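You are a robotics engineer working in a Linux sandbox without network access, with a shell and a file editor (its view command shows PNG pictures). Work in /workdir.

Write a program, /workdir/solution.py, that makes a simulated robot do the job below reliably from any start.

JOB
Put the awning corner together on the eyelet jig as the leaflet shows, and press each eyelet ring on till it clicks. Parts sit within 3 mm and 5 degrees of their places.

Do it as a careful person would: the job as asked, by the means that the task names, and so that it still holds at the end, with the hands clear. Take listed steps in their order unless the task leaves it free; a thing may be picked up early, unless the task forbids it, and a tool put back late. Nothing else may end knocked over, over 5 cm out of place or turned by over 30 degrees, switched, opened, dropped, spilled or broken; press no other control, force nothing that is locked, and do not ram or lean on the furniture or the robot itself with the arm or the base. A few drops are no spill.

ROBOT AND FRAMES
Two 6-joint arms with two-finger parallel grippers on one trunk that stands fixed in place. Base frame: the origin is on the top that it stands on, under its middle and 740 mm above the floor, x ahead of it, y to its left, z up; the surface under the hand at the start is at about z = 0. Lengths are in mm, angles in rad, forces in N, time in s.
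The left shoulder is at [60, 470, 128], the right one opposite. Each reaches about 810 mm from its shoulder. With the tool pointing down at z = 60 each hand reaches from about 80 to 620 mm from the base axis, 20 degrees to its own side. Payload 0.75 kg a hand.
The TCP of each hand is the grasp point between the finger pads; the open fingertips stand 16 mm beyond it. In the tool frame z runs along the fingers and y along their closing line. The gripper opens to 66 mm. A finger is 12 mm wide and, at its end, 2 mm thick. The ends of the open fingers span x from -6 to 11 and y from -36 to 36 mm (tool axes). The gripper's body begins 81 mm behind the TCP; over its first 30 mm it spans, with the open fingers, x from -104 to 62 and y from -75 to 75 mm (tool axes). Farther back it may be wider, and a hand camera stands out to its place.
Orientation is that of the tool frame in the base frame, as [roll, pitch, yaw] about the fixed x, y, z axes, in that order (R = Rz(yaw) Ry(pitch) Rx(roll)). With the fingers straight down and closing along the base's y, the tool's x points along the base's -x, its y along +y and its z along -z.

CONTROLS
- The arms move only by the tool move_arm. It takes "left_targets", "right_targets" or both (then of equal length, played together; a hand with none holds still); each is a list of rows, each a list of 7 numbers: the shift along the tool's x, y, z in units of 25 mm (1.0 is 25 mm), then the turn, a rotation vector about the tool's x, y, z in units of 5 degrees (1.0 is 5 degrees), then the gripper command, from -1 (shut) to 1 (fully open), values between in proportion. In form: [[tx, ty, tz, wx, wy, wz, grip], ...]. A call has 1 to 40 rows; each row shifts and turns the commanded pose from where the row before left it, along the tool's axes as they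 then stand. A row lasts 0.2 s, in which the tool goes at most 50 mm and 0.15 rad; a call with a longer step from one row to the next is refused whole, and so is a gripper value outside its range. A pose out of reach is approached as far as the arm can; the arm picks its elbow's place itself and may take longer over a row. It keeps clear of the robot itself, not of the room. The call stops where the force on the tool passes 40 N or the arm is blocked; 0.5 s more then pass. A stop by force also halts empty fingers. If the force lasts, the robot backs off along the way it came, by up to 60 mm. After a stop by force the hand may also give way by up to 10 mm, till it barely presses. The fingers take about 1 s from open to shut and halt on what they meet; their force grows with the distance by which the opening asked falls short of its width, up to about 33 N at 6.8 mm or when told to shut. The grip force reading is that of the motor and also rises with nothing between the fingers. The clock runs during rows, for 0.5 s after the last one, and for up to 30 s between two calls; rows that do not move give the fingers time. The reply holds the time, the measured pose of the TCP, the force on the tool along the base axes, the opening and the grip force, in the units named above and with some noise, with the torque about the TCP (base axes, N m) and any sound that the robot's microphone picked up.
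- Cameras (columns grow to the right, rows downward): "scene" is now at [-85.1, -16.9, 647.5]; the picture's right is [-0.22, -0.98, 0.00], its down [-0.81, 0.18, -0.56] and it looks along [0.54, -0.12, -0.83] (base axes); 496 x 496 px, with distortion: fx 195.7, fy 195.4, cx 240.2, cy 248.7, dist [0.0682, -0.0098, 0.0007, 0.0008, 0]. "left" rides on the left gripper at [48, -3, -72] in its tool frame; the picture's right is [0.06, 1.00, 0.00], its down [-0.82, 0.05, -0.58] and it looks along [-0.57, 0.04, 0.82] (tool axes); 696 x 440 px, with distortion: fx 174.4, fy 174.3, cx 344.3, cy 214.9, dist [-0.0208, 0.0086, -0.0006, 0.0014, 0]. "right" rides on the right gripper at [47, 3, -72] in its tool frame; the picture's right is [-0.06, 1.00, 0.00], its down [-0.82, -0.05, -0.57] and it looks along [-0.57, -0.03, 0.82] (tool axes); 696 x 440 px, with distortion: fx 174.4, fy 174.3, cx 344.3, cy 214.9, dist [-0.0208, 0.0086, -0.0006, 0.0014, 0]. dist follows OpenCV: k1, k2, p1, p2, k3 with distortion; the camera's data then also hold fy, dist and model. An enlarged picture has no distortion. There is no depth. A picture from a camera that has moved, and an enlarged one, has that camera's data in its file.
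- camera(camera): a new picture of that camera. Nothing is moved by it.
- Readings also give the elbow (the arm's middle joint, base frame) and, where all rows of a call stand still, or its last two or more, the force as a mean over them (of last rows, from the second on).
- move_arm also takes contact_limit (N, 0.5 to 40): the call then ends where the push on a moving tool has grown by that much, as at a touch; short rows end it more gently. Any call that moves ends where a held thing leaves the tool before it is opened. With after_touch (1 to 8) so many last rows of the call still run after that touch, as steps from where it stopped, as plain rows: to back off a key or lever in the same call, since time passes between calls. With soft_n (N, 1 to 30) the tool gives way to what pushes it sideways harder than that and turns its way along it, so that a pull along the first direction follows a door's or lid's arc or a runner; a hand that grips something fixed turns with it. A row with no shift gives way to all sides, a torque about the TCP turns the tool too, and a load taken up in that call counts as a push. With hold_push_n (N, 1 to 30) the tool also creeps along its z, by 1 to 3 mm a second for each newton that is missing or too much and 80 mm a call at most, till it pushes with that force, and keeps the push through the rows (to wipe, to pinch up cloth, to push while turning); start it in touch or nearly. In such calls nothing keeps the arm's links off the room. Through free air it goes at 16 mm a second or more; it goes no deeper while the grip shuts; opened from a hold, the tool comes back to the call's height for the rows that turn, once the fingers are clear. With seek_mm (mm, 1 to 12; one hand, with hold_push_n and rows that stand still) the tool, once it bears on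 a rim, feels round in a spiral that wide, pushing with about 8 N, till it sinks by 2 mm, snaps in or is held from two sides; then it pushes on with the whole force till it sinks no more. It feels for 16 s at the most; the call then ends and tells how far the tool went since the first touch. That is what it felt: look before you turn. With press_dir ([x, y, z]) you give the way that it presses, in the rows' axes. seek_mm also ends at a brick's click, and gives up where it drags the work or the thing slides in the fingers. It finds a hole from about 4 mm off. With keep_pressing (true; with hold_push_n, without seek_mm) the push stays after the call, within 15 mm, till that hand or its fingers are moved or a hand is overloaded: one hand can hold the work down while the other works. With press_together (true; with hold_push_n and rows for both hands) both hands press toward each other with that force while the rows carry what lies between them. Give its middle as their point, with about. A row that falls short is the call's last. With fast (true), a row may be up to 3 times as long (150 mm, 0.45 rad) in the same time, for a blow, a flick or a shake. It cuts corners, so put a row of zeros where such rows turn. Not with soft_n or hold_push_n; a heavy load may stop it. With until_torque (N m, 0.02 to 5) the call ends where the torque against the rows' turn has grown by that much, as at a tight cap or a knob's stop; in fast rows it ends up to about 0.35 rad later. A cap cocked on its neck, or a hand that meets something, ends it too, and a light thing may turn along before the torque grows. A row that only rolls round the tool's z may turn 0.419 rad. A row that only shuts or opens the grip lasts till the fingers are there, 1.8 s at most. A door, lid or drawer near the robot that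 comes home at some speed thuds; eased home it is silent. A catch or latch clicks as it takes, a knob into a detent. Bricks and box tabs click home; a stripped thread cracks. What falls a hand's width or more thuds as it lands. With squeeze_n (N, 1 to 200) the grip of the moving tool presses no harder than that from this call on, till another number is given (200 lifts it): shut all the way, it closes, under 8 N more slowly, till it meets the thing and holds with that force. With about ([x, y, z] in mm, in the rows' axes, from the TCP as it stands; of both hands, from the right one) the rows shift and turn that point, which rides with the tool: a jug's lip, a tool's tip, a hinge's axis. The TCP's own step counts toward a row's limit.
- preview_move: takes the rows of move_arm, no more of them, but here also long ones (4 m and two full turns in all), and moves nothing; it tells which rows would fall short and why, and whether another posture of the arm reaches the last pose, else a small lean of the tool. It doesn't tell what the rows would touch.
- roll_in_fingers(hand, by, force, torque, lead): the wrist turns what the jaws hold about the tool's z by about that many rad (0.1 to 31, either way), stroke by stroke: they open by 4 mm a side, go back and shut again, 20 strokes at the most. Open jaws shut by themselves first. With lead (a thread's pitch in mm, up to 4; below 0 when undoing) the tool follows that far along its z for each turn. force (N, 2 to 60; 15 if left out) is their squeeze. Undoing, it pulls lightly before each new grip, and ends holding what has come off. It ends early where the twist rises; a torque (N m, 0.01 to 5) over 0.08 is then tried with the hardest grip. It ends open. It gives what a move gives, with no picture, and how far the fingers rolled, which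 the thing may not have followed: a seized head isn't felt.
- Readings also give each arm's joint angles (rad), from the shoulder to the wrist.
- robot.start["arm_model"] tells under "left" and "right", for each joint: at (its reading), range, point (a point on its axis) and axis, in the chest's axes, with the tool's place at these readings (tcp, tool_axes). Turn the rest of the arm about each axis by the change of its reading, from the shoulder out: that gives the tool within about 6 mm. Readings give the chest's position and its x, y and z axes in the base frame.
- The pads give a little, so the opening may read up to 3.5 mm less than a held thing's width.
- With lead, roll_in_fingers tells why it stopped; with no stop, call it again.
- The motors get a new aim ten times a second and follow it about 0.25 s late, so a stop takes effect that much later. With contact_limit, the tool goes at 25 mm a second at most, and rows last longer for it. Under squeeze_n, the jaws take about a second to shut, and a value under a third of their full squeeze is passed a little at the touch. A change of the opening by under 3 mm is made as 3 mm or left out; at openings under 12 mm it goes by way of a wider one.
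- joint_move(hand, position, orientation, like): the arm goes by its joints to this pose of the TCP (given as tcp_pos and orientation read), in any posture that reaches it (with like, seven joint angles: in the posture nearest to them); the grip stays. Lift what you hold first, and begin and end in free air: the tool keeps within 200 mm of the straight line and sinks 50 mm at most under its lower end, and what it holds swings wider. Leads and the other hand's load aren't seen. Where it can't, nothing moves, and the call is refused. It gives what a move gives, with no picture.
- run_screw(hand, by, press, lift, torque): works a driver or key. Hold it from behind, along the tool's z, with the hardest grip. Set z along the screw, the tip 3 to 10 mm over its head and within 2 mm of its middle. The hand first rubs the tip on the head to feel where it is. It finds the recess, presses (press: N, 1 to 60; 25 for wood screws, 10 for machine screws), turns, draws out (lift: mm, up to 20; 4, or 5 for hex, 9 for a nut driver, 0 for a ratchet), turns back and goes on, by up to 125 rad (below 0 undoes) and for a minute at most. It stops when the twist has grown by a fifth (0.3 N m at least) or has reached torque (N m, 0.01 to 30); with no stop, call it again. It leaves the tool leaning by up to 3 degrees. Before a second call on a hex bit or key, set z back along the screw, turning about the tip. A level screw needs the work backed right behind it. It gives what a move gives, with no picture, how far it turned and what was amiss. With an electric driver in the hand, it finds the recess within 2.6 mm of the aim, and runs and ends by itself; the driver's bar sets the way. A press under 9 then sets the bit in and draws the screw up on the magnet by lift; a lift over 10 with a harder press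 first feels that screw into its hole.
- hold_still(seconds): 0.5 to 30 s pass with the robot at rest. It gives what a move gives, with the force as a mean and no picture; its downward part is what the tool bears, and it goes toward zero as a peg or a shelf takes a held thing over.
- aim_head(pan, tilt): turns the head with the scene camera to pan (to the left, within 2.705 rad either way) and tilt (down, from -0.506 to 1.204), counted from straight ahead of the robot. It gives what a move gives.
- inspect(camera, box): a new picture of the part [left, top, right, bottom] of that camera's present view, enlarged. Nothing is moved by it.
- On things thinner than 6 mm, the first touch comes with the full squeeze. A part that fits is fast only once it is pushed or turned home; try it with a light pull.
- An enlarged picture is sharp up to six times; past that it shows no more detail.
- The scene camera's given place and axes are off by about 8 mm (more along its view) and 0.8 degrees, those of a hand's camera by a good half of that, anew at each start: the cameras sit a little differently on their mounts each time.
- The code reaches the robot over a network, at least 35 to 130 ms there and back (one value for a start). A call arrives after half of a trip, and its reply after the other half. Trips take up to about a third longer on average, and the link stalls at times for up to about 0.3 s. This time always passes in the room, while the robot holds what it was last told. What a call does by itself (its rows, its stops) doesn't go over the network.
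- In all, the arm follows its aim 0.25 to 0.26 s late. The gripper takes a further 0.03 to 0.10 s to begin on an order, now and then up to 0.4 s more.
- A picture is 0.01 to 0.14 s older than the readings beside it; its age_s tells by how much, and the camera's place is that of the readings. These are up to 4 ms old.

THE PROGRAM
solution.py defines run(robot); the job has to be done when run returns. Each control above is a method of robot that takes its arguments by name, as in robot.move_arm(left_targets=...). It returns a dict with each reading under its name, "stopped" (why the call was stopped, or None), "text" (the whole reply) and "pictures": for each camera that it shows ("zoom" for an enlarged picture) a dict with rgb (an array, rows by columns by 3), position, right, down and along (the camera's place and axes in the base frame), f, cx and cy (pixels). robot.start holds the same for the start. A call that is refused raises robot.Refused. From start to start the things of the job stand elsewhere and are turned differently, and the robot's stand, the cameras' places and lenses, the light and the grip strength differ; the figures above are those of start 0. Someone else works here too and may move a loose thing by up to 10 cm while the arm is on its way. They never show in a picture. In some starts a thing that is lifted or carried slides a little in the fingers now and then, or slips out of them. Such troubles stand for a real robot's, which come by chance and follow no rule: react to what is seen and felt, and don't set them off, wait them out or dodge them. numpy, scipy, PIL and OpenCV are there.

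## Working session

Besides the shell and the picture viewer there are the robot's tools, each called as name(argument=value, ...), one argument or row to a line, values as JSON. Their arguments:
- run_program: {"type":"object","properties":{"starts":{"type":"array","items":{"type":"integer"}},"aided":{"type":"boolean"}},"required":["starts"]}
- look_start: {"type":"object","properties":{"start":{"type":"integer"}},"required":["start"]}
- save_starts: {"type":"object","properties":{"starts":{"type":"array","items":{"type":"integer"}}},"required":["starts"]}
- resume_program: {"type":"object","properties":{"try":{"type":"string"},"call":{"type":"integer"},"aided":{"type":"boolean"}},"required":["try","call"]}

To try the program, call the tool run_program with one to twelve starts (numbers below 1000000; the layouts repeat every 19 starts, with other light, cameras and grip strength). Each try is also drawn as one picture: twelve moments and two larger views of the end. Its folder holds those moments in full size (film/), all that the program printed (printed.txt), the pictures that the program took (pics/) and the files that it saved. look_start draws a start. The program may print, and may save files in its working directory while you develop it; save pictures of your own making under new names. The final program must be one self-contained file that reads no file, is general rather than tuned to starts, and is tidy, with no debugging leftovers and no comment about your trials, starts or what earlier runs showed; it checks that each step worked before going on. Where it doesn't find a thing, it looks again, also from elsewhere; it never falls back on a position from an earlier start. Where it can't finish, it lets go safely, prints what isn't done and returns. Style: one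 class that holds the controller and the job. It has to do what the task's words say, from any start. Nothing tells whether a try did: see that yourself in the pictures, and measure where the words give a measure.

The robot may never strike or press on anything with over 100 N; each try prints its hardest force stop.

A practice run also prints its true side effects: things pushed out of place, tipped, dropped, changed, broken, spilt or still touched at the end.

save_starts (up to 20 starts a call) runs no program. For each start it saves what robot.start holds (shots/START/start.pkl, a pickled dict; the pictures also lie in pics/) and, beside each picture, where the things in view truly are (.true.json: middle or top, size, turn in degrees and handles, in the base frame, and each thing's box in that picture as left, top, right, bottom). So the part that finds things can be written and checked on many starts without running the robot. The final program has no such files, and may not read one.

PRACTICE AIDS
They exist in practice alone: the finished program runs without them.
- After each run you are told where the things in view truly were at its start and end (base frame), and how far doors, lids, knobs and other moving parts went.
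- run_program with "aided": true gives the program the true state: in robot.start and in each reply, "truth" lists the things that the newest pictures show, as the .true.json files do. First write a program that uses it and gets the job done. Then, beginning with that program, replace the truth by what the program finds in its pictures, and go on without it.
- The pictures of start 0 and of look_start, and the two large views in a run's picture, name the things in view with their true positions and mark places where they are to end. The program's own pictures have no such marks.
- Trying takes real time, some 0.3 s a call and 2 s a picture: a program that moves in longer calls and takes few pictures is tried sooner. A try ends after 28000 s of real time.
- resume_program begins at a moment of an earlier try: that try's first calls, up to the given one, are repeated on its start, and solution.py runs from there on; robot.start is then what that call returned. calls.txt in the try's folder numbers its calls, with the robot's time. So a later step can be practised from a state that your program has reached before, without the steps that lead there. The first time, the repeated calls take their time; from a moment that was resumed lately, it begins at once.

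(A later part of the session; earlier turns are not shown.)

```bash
    def follow(self, arm, path, rest=0):
        """Leads the joints along a path, commanding each beyond its friction."""
        begin = last = self.joints(arm)
        lead = np.clip(arm.command - begin - arm.sag, -PLAY, PLAY)
        commands = []
        for joints in path:
            lead = np.clip(lead + (joints - last) * 2 * PLAY / .0008, -PLAY, PLAY)
            commands.append(joints + arm.sag + lead)
            last = joints
        return self.send(arm, commands, rest), begin, lead

    def glide(self, arm, path, rest=0):
        """Follows a path through free air and learns how far the joints hang."""
        arm.parked = False
        done, begin, lead = self.follow(arm, path, rest)
        if done:
            now = self.joints(arm)
            offset = arm.command - now
            sliding = (np.abs(now - begin) > .001) & (np.abs(lead) > .9 * PLAY)
            arm.sag = np.where(sliding, offset - lead, np.clip(arm.sag, offset - PLAY, offset + PLAY))
            arm.sag = np.clip(arm.sag, SAG - .025, SAG + .025)
        return done

    def path(self, arm, goals, pace):
        """Joint angles along straight lines through true poses, a row's length apart."""
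        path, start = [], self.joints(arm)
        for goal in goals:
            end = self.joints_for(arm, goal)
            if end is None:
                raise Setback('a pose is out of reach')
            origin = self.true_pose(arm, start)[:3, 3]
            count = int(max(norm(goal[:3, 3] - origin) / pace, np.abs(end - start).max() / .13)) + 1
            for share in np.arange(1, count) / count:
                blend = start + share * (end - start)
                between = self.forward(arm, blend)[0]
                between[:3, 3] += origin + share * (goal[:3, 3] - origin) - self.true_pose(arm, blend)[:3, 3]
                joints = self.inverse(arm, between, blend)
                path.append(blend if joints is None else joints)
            path.append(end)
            start = end
        return path

    def move(self, arm, *goals, pace=30, rest=0):
        if not self.glide(arm, self.path(arm, goals, pace), rest):
            raise Setback('the arm was stopped')

    def settle(self, arm, goal, across=.4, height=1.):
        """Brings the fingertips onto a pose closely; the wrist takes out the last sideways miss."""
        for _ in range(6):
            joints = self.joints(arm)
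            hand = self.true_pose(arm, joints)
            miss = np.r_[goal[:3, 3] - hand[:3, 3], turn_of(goal @ inv(hand))]
            if abs(miss[2]) > height or norm(miss[:2]) > 2.5 or norm(miss[3:5]) > .025:
                self.move(arm, goal, pace=12, rest=1)
            elif norm(miss[:2]) > across or abs(miss[5]) > .005:
                jacobian = self.forward(arm, joints + arm.error[:6])[1]
                joints[3:] += np.linalg.solve(jacobian[[0, 1, 5], 3:], miss[[0, 1, 5]])
                self.glide(arm, [joints], rest=1)
            else:
                break

    def travel(self, arm, goal, clear, pace=35):
        """Goes up, across at a clear height and down; it turns only away from the leaflet."""
        here = self.true_pose(arm)
        height = max(clear, min(here[2, 3], goal[2, 3]))
        goals = [raised(end, max(0, height - end[2, 3])) for end in (here, goal)]
        if self.leaflet and norm(turn_of(inv(here) @ goal)) > .3:
            back = [pose([min(0, self.leaflet.foot - 90 - end[0, 3]), 0, 0]) @ end for end in goals]
            goals[1:1] = back
        goals = [end for end in goals if self.joints_for(arm, end) is not None] + [goal]
        kept = [end for before, end in zip([here] + goals, goals) if not np.allclose(before, end)]
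        self.move(arm, *(kept or [goal]), pace=pace, rest=2)

    def park(self, arm):
        if not arm.parked:
            self.travel(arm, pose([250, arm.points[0, 1], 240], DOWN), 110, pace=45)
            arm.parked = True

    def take_turn(self, arm):
        for other in self.arms:
            if other is not arm:
                self.park(other)

    def set_fingers(self, arm, gap, **options):
        arm.grip = 2 * gap / FULL_GAP - 1
        self.send(arm, [], rest=1, **options)

    # ---------------------------------------------------------------- pictures

    @staticmethod
    def view_of(picture):
        axes = Rotation.from_matrix(np.c_[picture['right'], picture['down'], picture['along']])
        rgb = picture['rgb']
        return Record(rgb=rgb, image=cv2.GaussianBlur(rgb.astype(np.float32), (0, 0), .8),
                      f=picture['f'], centre=np.array([picture['cx'], picture['cy']]),
                      pose=pose(picture['position'], axes.as_matrix()),
                      free=np.ones(rgb.shape[:2], np.uint8))

    def enlarge(self, camera, lens, points):
        """An undistorted picture that holds these points of the camera's frame."""
        size = np.array(lens.rgb.shape[1::-1])
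        pixels = np.clip(project(lens, points), 0, size)
        low, high = pixels.min(0), pixels.max(0)
        span = size * np.clip(((high - low) / size).max(), 1 / 6, .9)
        corner = np.clip((low + high - span) / 2, 0, size - span)
        box = np.round(np.r_[corner, corner + span]).astype(int).tolist()
        return self.view_of(self.call('inspect', camera=camera, box=box)['pictures']['zoom'])

    def look(self, arm, points):
        """A hand camera's picture of points of the base frame, with the fingers masked out."""
        camera = arm.mount @ arm.camera
        view = self.enlarge(arm.name, arm.lens, apply(inv(self.true_pose(arm) @ camera), points))
        view.arm, view.joints = arm, self.joints(arm)
        refined = self.inverse(arm, view.pose @ inv(arm.camera), view.joints)
        view.joints = view.joints if refined is None else refined
        view.pose = self.true_pose(arm, view.joints) @ camera
        half = self.gap(arm) / 2
        finger = np.array([[6, half - 1, 1], [-6, half - 1, 1], [-19, half - 1, -80], [-19, 400, -80],
                           [21, 400, -42], [21, half + 22, -42], [6, half + 3, 1]])
        for side in (1, -1):
            self.mask(view, apply(inv(camera), finger * [1, side, 1]))
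        return view

    @staticmethod
    def mask(view, points):
        cv2.fillPoly(view.free, [np.round(project(view, points)).astype(np.int32)], 0)

    # ---------------------------------------------------------------- edge models

    @staticmethod
    def finger_edges(gap):
        rows = []
        for side in (1, -1):
            y, flip = side * gap / 2, np.array(BRIGHTER) * side
            rows += [segment([3.5, y, 0], [-3.5, y, 0], flip, 8),
                     segment([-5.23, y, -1.9], [-10.13, y, -31.8], flip, 14),
                     segment([13.7, y + side * 7.94, -31.8], [5.62, y + side * 2.26, -2.5], flip, 14)]
        return np.vstack(rows)

    @staticmethod
    def barrel_top(centre, height):
        return np.vstack([circle(centre, 11, height, BRIGHTER), circle(centre, 12, height, ANY)])

    def barrel_edges(self, eye, change=(-1, 0, .4)):
        flange = circle((0, 0), RIM, FLANGE, change, 60)
        flange[facing(flange, eye), 2] = 0
        flange = unhidden(flange, eye, np.zeros(2), TUBE + .5, FLANGE, BARREL_HEIGHT)
        return np.vstack([flange, self.barrel_top((0, 0), BARREL_HEIGHT)])

    @staticmethod
    def ring_edges(eye):
        outer, inner = circle((0, 0), RIM, 6.5, BRIGHTER, 60), circle((0, 0), 13.3, 0, DARKER)
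        outer[facing(outer, eye), 2] = 0
        inner[facing(inner, eye), 2] = RING_HEIGHT - .7
        return np.vstack([outer, inner])

    @staticmethod
    def sheet_edges(kind, eye):
        outer, hole = {'canvas': ((-.3, 0, 1), (-1, 0, 0)), 'leather': ((-.7, 0, 1), (0, -.6, -.6))}[kind]
        border = outline(corner_shape(HALF_WIDTH[kind]), SHEET, outer, margin=15)
        holes = np.vstack([circle(post, 13.8, SHEET, hole, 24) for post in POSTS])
        border[facing(border, eye), 2] = 0
        holes[~facing(holes, eye), 2] = 0
        return np.vstack([border, holes])

    def post_edges(self, index, eye):
        centre = POSTS[index]
        covered = bool(self.placed['canvas'])
        if index in self.placed['barrel']:
            top = self.barrel_top(centre, ANVIL_TOP + BARREL_HEIGHT)
            if covered:
                return top
            base = circle(centre, RIM, SEAT['canvas'], (0, 0, -1))
            return np.vstack([top, unhidden(base, eye, centre, TUBE + .5, SEAT['canvas'],
                                            ANVIL_TOP + BARREL_HEIGHT)])
        foot = circle(centre, 10.1, ANVIL_TOP, ANY, 24)
        base = unhidden(circle(centre, 22.5, ANVIL_TOP, (0, 0, -1)), eye, centre, 10, ANVIL_TOP, PIN_TOP)
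        return np.vstack([circle(centre, 8, PIN_TOP, ANY, 24), foot[facing(foot, eye)], base])

    def jig_edges(self, eye):
        board = outline(rectangle(*BOARD), BOARD_TOP, BLUER, margin=4, spacing=6)
        flat = np.vstack([board[~facing(board, eye)],
                          outline(rectangle(*LABEL), BOARD_TOP, (0, 0, -1), margin=1, spacing=4)])
        for index, post in enumerate(POSTS):
            flat = unhidden(flat, eye, post, 23.5, BOARD_TOP, ANVIL_TOP + FLANGE)
            flat = unhidden(flat, eye, post, RIM if index in self.placed['ring'] else TUBE + 1,
                            ANVIL_TOP, ANVIL_TOP + BARREL_HEIGHT)
        if self.placed['canvas']:
            flat = flat[corner_distance(sight_line(flat, eye, SEAT['leather']), 28) > 4]
        return np.vstack([flat] + [self.post_edges(index, eye) for index in range(3)])

    def edges_of(self, kind):
        if kind in HALF_WIDTH:
            return lambda eye: self.sheet_edges(kind, eye)
        return {'barrel': self.barrel_edges, 'ring': self.ring_edges, 'jig': self.jig_edges}[kind]

    # ---------------------------------------------------------------- fitting

    @staticmethod
    def visible(view, model, thing):
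        """The model's edges in sight, their pixels and normals, and their pixels per mm."""
        seen_from = inv(view.pose) @ thing
        edges = model(inv(seen_from)[:3, 3])
        points = apply(seen_from, edges[:, :3])
        pixels = project(view, points)
        size = np.array(view.free.shape[::-1])
        column, row = np.clip(pixels, 0, size - 1).astype(int).T
        keep = (points[:, 2] > 15) & ((pixels > 3) & (pixels < size - 4)).all(1) & (view.free[row, column] > 0)
        along = project(view, points + .1 * edges[:, 3:6] @ seen_from[:3, :3].T) - pixels
        normals = along[:, ::-1] * [-1, 1] / (norm(along, axis=1)[:, None] + 1e-12)
        return edges[keep], pixels[keep], normals[keep], view.f / points[keep, 2]

    @staticmethod
    def contrast(difference, changes):
        plain = ~changes.any(-1)
        return np.where(plain, norm(difference, axis=-1) * .5, (difference * changes).sum(-1))

    def search(self, view, model, guess, span, step, rises=(0,), yaws=(0,)):
        """The pose on a grid around the guess at which the model's edges have the most contrast."""
        image = np.log(cv2.GaussianBlur(view.image, (0, 0), 1) + 20)
        grid = np.arange(-(span // step), span // step + 1) * step
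        shifts = np.stack(np.meshgrid(grid, grid, rises), -1).reshape(-1, 3)
        best, found = -np.inf, guess
        for yaw in yaws:
            turned = guess @ level((0, 0, 0), yaw)
            edges, _, normals, scale = self.visible(view, model, turned)
            if len(edges) < 15:
                continue
            pixels = project(view, apply(inv(view.pose) @ turned, edges[:, :3] + shifts[:, None]))
            reach = normals * np.maximum(.7 * step * scale, 1.5)[:, None]
            change = sample(image, pixels + reach) - sample(image, pixels - reach)
            score = np.clip(self.contrast(change, edges[:, 6:]), -.25, .25)
            score = (score * sample(view.free, pixels)).mean(1)
            if score.max() > best:
                best, found = score.max(), turned @ pose(shifts[score.argmax()])
        return found

    def nearest_edges(self, view, edges, pixels, normals, reach):
        """Along each normal, the offset and the strength of the best edge within reach."""
        steps = np.arange(-np.ceil(reach) - 1, np.ceil(reach) + 1.1, .5)
        across = pixels[:, None] + normals[:, None] * steps[:, None]
        along = (normals[:, ::-1] * [1, -1])[:, None]
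        profile = sum(sample(view.image, across + along * side) for side in (-1.5, 0, 1.5)) / 3
        change = (profile[:, 2:] - profile[:, :-2]) / (profile.mean(1, keepdims=True) + 20)
        strength = self.contrast(change, edges[:, None, 6:])
        middle, steps = strength[:, 1:-1], steps[2:-2]
        peaks = np.where((middle >= strength[:, :-2]) & (middle > strength[:, 2:]), middle, 0)
        best = (peaks * np.exp(-.8 * (steps / reach) ** 2)).argmax(1)
        before, peak, after = (strength[np.arange(len(best)), best + i] for i in range(3))
        fraction = np.clip(.5 * (before - after) / np.minimum(before - 2 * peak + after, -1e-9), -1, 1)
        return steps[best] + .5 * fraction, peaks[np.arange(len(best)), best]

    def fit(self, view, model, guess, spread, reaches=(2.5, 1.6, 1, .7, .7)):
        """Lays the model's edges onto the picture's; spread is how far the guess may be off."""
        spread, change = np.array(spread, float), np.zeros(6)
        result = Record(pose=guess, share=0., count=0, covariance=np.diag(spread ** 2))
        for reach in reaches:
            edges, pixels, normals, scale = self.visible(view, model, guess @ twist(change))
            if len(edges) < 15:
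                return result
            reach = max(2.5 * reach / .7, reach * np.median(scale))
            offsets, strength = self.nearest_edges(view, edges, pixels, normals, reach)
            found = pixels + normals * offsets[:, None]
            seen_from = inv(view.pose) @ guess

            def misses(six):
                return ((project(view, apply(seen_from @ twist(six), edges[:, :3])) - found) * normals).sum(1)

            for _ in range(3):
                miss = misses(change)
                slope = np.array([misses(change + nudge) - miss for nudge in np.eye(6) * 1e-4]).T / 1e-4
                weight = (strength > .015) / (1 + (miss / (.22 * reach)) ** 2) / (.35 * reach) ** 2
                normal = slope.T @ (slope * weight[:, None]) + np.diag(spread ** -2)
                change = change - np.linalg.solve(normal, slope.T @ (weight * miss) + change / spread ** 2)
        agree = (strength > .015) & (np.abs(misses(change)) < .35 * reach)
        return Record(pose=guess @ twist(change), share=agree.mean(), count=agree.sum(), covariance=inv(normal))

    # ---------------------------------------------------------------- calibration

    def calibrate_camera(self, arm):
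        """Finds how the hand's camera sits, from the outline of the fingers."""
        hand = self.true_pose(arm)
        view = self.look(arm, apply(hand, [[12, y, z] for y in (-48, 48) for z in (12, -30)]))
        view.free[:] = 1
        hand, edges = self.true_pose(arm, view.joints), self.finger_edges(self.gap(arm))
        guess = self.search(view, lambda eye: edges, hand, 14, 1.4, rises=np.arange(-14, 15, 2))
        fit = self.fit(view, lambda eye: edges, guess, [5, 5, 5, .006, .006, .006])
        if fit.share > .7:
            arm.mount = inv(fit.pose) @ hand @ arm.mount
        return fit.share > .7

    def learn(self, view, fit, height=None):
        """Refines the arms' errors with a sighting of the jig, or of a level thing at a known height.

        Returns where the thing is by the refined model."""
        arm = view.arm
        in_hand = inv(self.true_pose(arm, view.joints)) @ fit.pose
        covariance = fit.covariance + np.diag([.7, .7, .7, .004, .004, .004]) ** 2
        used = slice(0, 6) if height is None else slice(2, 5)
        root = np.linalg.cholesky(inv(covariance[used, used])).T
        self.sightings.append(Record(arm=arm, joints=view.joints, in_hand=in_hand, height=height,
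                                     used=used, root=root))
        own = [sighting for sighting in self.sightings if sighting.arm is arm]
        spread = np.r_[[.045] * 6, [1.5] * 3, [.008] * 3]

        def misses(values):
            rows = [values[:12] / spread, (values[12:] - self.jig_place) / [20, 20, .03]]
            for sighting in own:
                seen = self.true_pose(arm, sighting.joints, values[:12]) @ sighting.in_hand
                if sighting.height is None:
                    expected = level([*values[12:14], 0], values[14])
                else:
                    expected = level([*seen[:2, 3], sighting.height], yaw_of(seen))
                rows.append(sighting.root @ twist_of(inv(seen) @ expected)[sighting.used])
            return np.concatenate(rows)

        values = least_squares(misses, np.r_[arm.error, arm.jig_place], x_scale=np.r_[spread, 20, 20, .03],
                               loss='soft_l1', f_scale=2, max_nfev=8).x
        arm.error, arm.jig_place = values[:12], values[12:]
        view.pose = self.true_pose(arm, view.joints) @ arm.mount @ arm.camera
        return self.true_pose(arm, view.joints) @ in_hand

    # ---------------------------------------------------------------- survey

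    @staticmethod
    def colour_map(views):
        """For each colour, where on the table it shows, seen from above."""
        grid = np.stack(np.meshgrid(MAP_X, MAP_Y, [10], indexing='ij'), -1)[:, :, 0]
        ratios, known = np.zeros(grid.shape, np.float32), np.zeros(grid.shape[:2], bool)
        for view in views:
            points = apply(inv(view.pose), grid)
            pixels = project(view, points)
            size = np.array(view.free.shape[::-1])
            seen = (points[..., 2] > 20) & ((pixels > 0) & (pixels < size - 1)).all(-1)
            seen &= sample(view.free, pixels) > 0
            colours = np.log(sample(view.image, pixels) + 8)
            middle = colours[seen & (np.abs(grid[..., 0] - 230) < 230) & (np.abs(grid[..., 1]) < 420)]
            blueness = middle[:, 2] - middle[:, 0]
            table = np.median(middle[blueness >= np.median(blueness)], 0)
            ratios[seen], known = colours[seen] - table, known | seen
        distances = []
        for colour in COLOURS.values():
            miss = ratios - np.float32(colour)
            grey = miss.mean(-1, keepdims=True)
            distances.append(((miss - grey) ** 2).sum(-1) + .2 * grey[..., 0] ** 2)
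        nearest = np.argmin(distances, 0)
        return {name: np.float32(known & (nearest == index)) for index, name in enumerate(COLOURS)}

    @staticmethod
    def match_shape(layer, distance, radius):
        """The score and pose of the best match of a shape, given by its signed distance."""
        small = cv2.resize(layer, None, fx=.5, fy=.5, interpolation=cv2.INTER_AREA)
        steps = np.arange(-(radius // 4), radius // 4 + 1) * 2 * CELL
        grid = np.stack(np.meshgrid(steps, steps, [0], indexing='ij'), -1)[:, :, 0]
        best = (-np.inf, None)
        for yaw in np.radians(np.arange(-180, 180, 4)):
            away = distance(grid @ turn([0, 0, yaw]))
            kernel = np.float32(away < 0) - np.float32((away > 0) & (away < 16))
            score = cv2.filter2D(small, -1, kernel / (away < 0).sum(), borderType=cv2.BORDER_CONSTANT)
            row, column = np.unravel_index(score.argmax(), score.shape)
            if score.max() > best[0]:
                best = (score.max(), level([MAP_X[2 * row] + 1, MAP_Y[2 * column] + 1, 0], yaw))
        return best

    @staticmethod
    def band(layer, inner, outer):
        """The mean of a layer over a ring around each place."""
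        steps = np.arange(-(outer // CELL), outer // CELL + 1) * CELL
        radius = np.hypot(*np.meshgrid(steps, steps))
        kernel = np.float32((radius >= inner) & (radius <= outer))
        return cv2.filter2D(layer, -1, kernel / kernel.sum(), borderType=cv2.BORDER_CONSTANT)

    def find_leaflet(self, layers):
        white = cv2.morphologyEx(np.uint8(layers['white']), cv2.MORPH_OPEN, np.ones((2, 2)))
        white[MAP_X < 250] = 0
        count, labels, stats, _ = cv2.connectedComponentsWithStats(white)
        central = np.abs(MAP_Y[stats[:, 0] + stats[:, 2] // 2]) < 380
        areas = np.r_[0, (stats[:, 4] * central)[1:]]
        if areas.max() < 800:
            return None
        rows, columns = np.nonzero(labels == areas.argmax())
        foot = np.percentile(MAP_X[rows], 2)
        ends = MAP_Y[columns[MAP_X[rows] < foot + 40]]
        return Record(foot=foot, low=ends.min(), high=ends.max())

    def read_table(self, views):
        """Finds the jig, the leaflet and the loose parts in pictures of the table."""
        layers = self.colour_map(views)
        grid = np.stack(np.meshgrid(MAP_X, MAP_Y, [0], indexing='ij'), -1)[:, :, 0]
        eye = views[0].pose[:3, 3]

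        def lowered(thing, height):
            place = eye + (thing[:3, 3] - eye) * (eye[2] - height) / (eye[2] - 10)
            return level([*place[:2], 0], yaw_of(thing))

        def wood(points):
            posts = norm(points[:, :, None] - POSTS, axis=-1).min(-1)
            return np.maximum(box_distance(points, *BOARD), 23 - posts)

        self.leaflet = self.leaflet or self.find_leaflet(layers)
        free = norm(grid, axis=-1) > 62
        if self.leaflet:
            free &= box_distance(grid, self.leaflet.foot, 900, self.leaflet.low - 15, self.leaflet.high + 15) > 3
        if self.jig is None:
            score, jig = self.match_shape((layers['wood'] + layers['leather']) * free, wood, 232)
            if score < .6:
                return []
            self.jig = lowered(jig, BOARD_TOP)
        free &= box_distance(apply(inv(self.jig), grid), *(BOARD + np.array([-2, 6, -2, 2]))) > 0
        things = []
        for kind, half in HALF_WIDTH.items():
            score, sheet = self.match_shape(layers[kind] * free, lambda points: corner_distance(points, half), 160)
            if score > .45 and not self.placed[kind]:
                things.append(Record(kind=kind, score=score, pose=raised(lowered(sheet, 17), REST_TOP)))
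        dark, white = layers['dark'], layers['white'] * free
        solid = (1 - layers['table']) * free
        scores = {'ring': self.band(dark, 14, 21) - self.band(dark, 0, 8) - 1.5 * self.band(dark, 28, 36),
                  'barrel': (self.band(white, 12, 21) * 1.5 + self.band(solid, 0, 16)) / 2
                  - self.band(white, 29, 38) * 1.5 - (self.band(white, 0, 22) < .12)}
        for kind, score in scores.items():
            score = score * free
            while score.max() > .42:
                row, column = np.unravel_index(score.argmax(), score.shape)
                place = lowered(pose(grid[row, column]), 5)
                things.append(Record(kind=kind, score=score.max(), pose=place))
                score[norm(grid - grid[row, column], axis=-1) < 38] = 0
        return things

    def survey(self):
        """Parks the hands and maps the table from the head."""
        for arm in self.arms:
            self.park(arm)
        if self.scene is None:
            self.call('aim_head', pan=0., tilt=1.15)
            self.scene = self.view_of(self.call('camera', camera='scene')['pictures']['scene'])
        views = []
        for side in (1, -1):
            corners = [[x, side * y, 0] for x, y in ((-70, -40), (-70, 400), (150, 620), (600, 620), (600, -40))]
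            views.append(self.enlarge('scene', self.scene, apply(inv(self.scene.pose), corners)))
        self.loose = self.read_table(views)


class Setback(Exception):
    """A step did not work; it may be tried again."""
E
cat > dev/t1.py <<'E'
import sys,glob,json,pickle,time;sys.path.insert(0,'dev')
from core import *;from sheet import sheet
np.set_printoptions(precision=2,suppress=True,linewidth=200)
runs=sorted(glob.glob('runs/01[01]_start*'),key=lambda r:int(r.split('start')[1])%19)
ims=[]
for k,r in enumerate(runs):
    L=pickle.load(open(r+'/log.pkl','rb'));J=AwningCorner(Record(start=L[0][2]))
    V=[J.view_of(x[2]['pictures']['zoom']) for x in L if x[0]=='inspect' and x[1]['camera']=='scene']
    t=time.time();th=J.read_table(V);t=time.time()-t
    T=json.load(open(glob.glob(f'shots/{k}/pics/*scene*.true.json')[0]))['things']
    s=''
    for x in th:
        c=apply(x.pose,[55,-55,0]) if x.kind in HALF_WIDTH else x.pose[:3,3]
        d=min([(np.round(c[:2]-q['centre'][:2]) ,q['yaw']) for q in T if x.kind in q['name']]+[(np.array([999,999]),0)],key=lambda a:norm(a[0]))
        s+=f" {x.kind[0]}{x.score:.2f}({d[0][0]:.0f},{d[0][1]:.0f}"+(f",{np.degrees(yaw_of(x.pose))-90-d[1]:.0f})" if x.kind in HALF_WIDTH else ')')
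    lf=[q['centre'] for q in T if q['name']=='leaflet']
    print(k,J.jig[:2,3].round(),round(np.degrees(yaw_of(J.jig))),J.leaflet and np.array([J.leaflet.foot,J.leaflet.low,J.leaflet.high])-(np.array([lf[0][0]-96,lf[0][1]-210,lf[0][1]+210]) if lf else 0),s)
    ly=J.colour_map(V);col={'table':(200,150,100),'shade':(130,90,60),'canvas':(0,120,0),'leather':(0,60,200),'wood':(80,190,240),'dark':(20,20,20),'white':(255,255,255)}
    ims.append(np.uint8(sum(ly[n][...,None]*c for n,c in col.items()))[::-1,::-1].copy())
print(t)
sheet(ims,4,'dev/a.png',500,list(range(19)))
E
python3 dev/t1.py
```

```text
0 [267. -51.] 0 [  1. -16.  -6.]  c0.82(8,-10,-2) l0.76(-4,-0,-1) r1.00(0,-2) r1.00(6,-8) r0.95(1,1) b1.19(7,-6) b1.18(8,-5) b1.09(0,-5)
1 [264.  -7.] 0 [ -5. -16. -10.]  c0.83(-0,-20,2) l0.78(-5,-11,1) r0.97(-5,-6) r0.96(-4,-10) r0.68(2,-9) b1.12(-2,-15) b1.09(-4,-13) b0.85(0,-15) b0.77(275,549) b0.71(99,551) b0.68(176,549) b0.62(61,549) b0.58(214,549) b0.53(25,533) b0.44(137,555)
2 [157.  56.] 0 [-7. -2. 10.]  c0.82(-8,-3,2) l0.77(-4,3,-1) r1.00(-7,3) r0.92(-5,2) r0.60(-3,1) b1.16(-7,-2) b1.11(-9,1) b1.10(-8,0) b0.61(235,-304) b0.54(251,104)
3 [248.   1.] 0 [-21. -14.  -2.]  c0.86(-11,-7,0) l0.78(-24,-4,0) r0.99(-20,-3) r0.90(-20,-2) r0.76(-18,-2) b1.17(-15,-2) b1.15(-14,-2) b1.13(-11,-3) b0.65(393,424) b0.62(429,-284) b0.61(274,422) b0.56(312,422) b0.55(350,424)
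4 [271. 120.] 0 [ 508. -174.  254.]  c0.83(10,10,1) l0.74(4,19,2) r0.94(4,15) r0.71(7,16) r0.51(8,13) b1.13(10,11) b1.08(10,10) b1.08(7,12)
5 [208. -27.] 0 [-10.  14.  16.]  c0.82(-4,8,0) l0.77(-6,28,1) r0.99(-7,22) r0.95(-5,21) r0.88(-1,22) b1.19(-1,16) b1.17(-2,13) b1.10(-8,16) b0.61(198,-339)
6 [236. -47.] 0 [ 27. -12.  18.]  c0.77(18,19,1) l0.79(22,-5,1) r1.00(15,-7) r1.00(18,-2) r1.00(25,-0) b1.15(9,12) b1.11(21,6) b1.10(24,6) b0.68(202,-375) b0.61(221,601)
7 [267.  17.] 0 [-1. 14. 22.]  c0.81(1,11,-1) l0.80(5,18,-1) r0.99(1,17) r0.96(2,17) r0.94(5,17) b1.18(7,10) b1.10(2,12) b1.07(1,15)
8 [216. -35.] 0 [ 3.  4. 20.]  c0.82(-4,7,2) l0.79(5,10,0) r1.00(4,11) r1.00(0,12) r0.81(1,9) b1.16(-0,8) b1.14(-1,10) b1.11(-0,13) b0.70(206,541) b0.46(204,-431)
9 [212.   1.] 0 [ -1. -16.   8.]  c0.80(-3,4,-2) l0.80(-3,-8,-2) r1.00(-2,-7) r1.00(-4,-4) r0.97(-5,-8) b1.17(-7,-2) b1.10(-2,-1) b1.08(-3,-3) b0.52(193,-367)
10 [271.  -3.] 0 [  7. -18.   0.]  c0.83(3,-9,0) l0.79(5,-13,-2) r1.00(6,-11) r0.97(3,-10) r0.77(2,-7) b1.17(5,-8) b1.10(4,-11) b1.09(5,-8)
11 [252.  13.] 0 [-16.   7.  13.]  c0.81(-11,1,2) l0.77(-13,15,1) r0.99(-14,12) r0.96(-8,11) r0.82(-9,9) b1.20(-6,5) b1.12(-12,4) b1.11(-12,7) b0.48(182,241)
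12 [224. -51.] 0 [  9. -12.   2.]  c0.86(5,-6,2) l0.79(13,-1,1) r0.99(11,-2) r0.99(7,-2) r0.90(10,-3) b1.15(6,-6) b1.10(7,-4) b1.10(8,-2) b0.80(194,-389) b0.77(215,579) b0.65(204,472) b0.58(168,458) b0.56(242,478) b0.56(131,472) b0.51(155,-389)
13 [248.   1.] 0 [-21.  -6.  -2.]  c0.81(-18,-12,2) l0.77(-17,2,1) r0.99(-21,-1) r0.99(-20,-8) r0.93(-16,0) b1.20(-11,-6) b1.09(-21,-5) b1.09(-17,-8)
14 [168.  52.] 0 [ 424. -238.  196.]  c0.82(6,-5,-1) l0.79(2,-1,0) r0.98(4,-4) r0.94(2,-3) r0.92(4,-4) b1.18(6,-3) b1.14(6,-4) b1.09(4,-4) b0.77(345,-407) b0.55(306,-405)
15 [256. -35.] 0 [-15.   6.  12.]  c0.81(-9,9,0) l0.81(-14,17,3) r1.00(-12,13) r1.00(-13,11) r0.93(-8,13) b1.21(-5,9) b1.16(-5,8) b1.14(-9,9)
16 [216. -51.] 0 [  3. -12.   6.]  c0.80(-3,-0,-2) l0.59(2,-5,-2) r1.00(3,-5) r1.00(4,-3) r0.50(-3,-4) b1.16(1,-2) b1.13(2,-0) b1.09(1,-3) b0.43(178,-122)
17 [224. -39.] 0 [10. -4. 12.]  c0.84(13,9,-2) l0.64(5,7,-1) r1.00(6,8) r1.00(8,7) r0.85(4,11) b1.17(7,8) b1.13(9,9) b1.12(9,8) b0.48(292,-432)
18 [220. -47.] 0 [ 4. -7.  7.]  c0.83(4,-2,-1) l0.84(2,1,-2) r1.00(4,-1) r0.92(2,1) r0.82(2,3) b1.20(4,0) b1.10(4,-0) b0.98(5,-1) b0.66(215,-196)
1.2519900798797607
```

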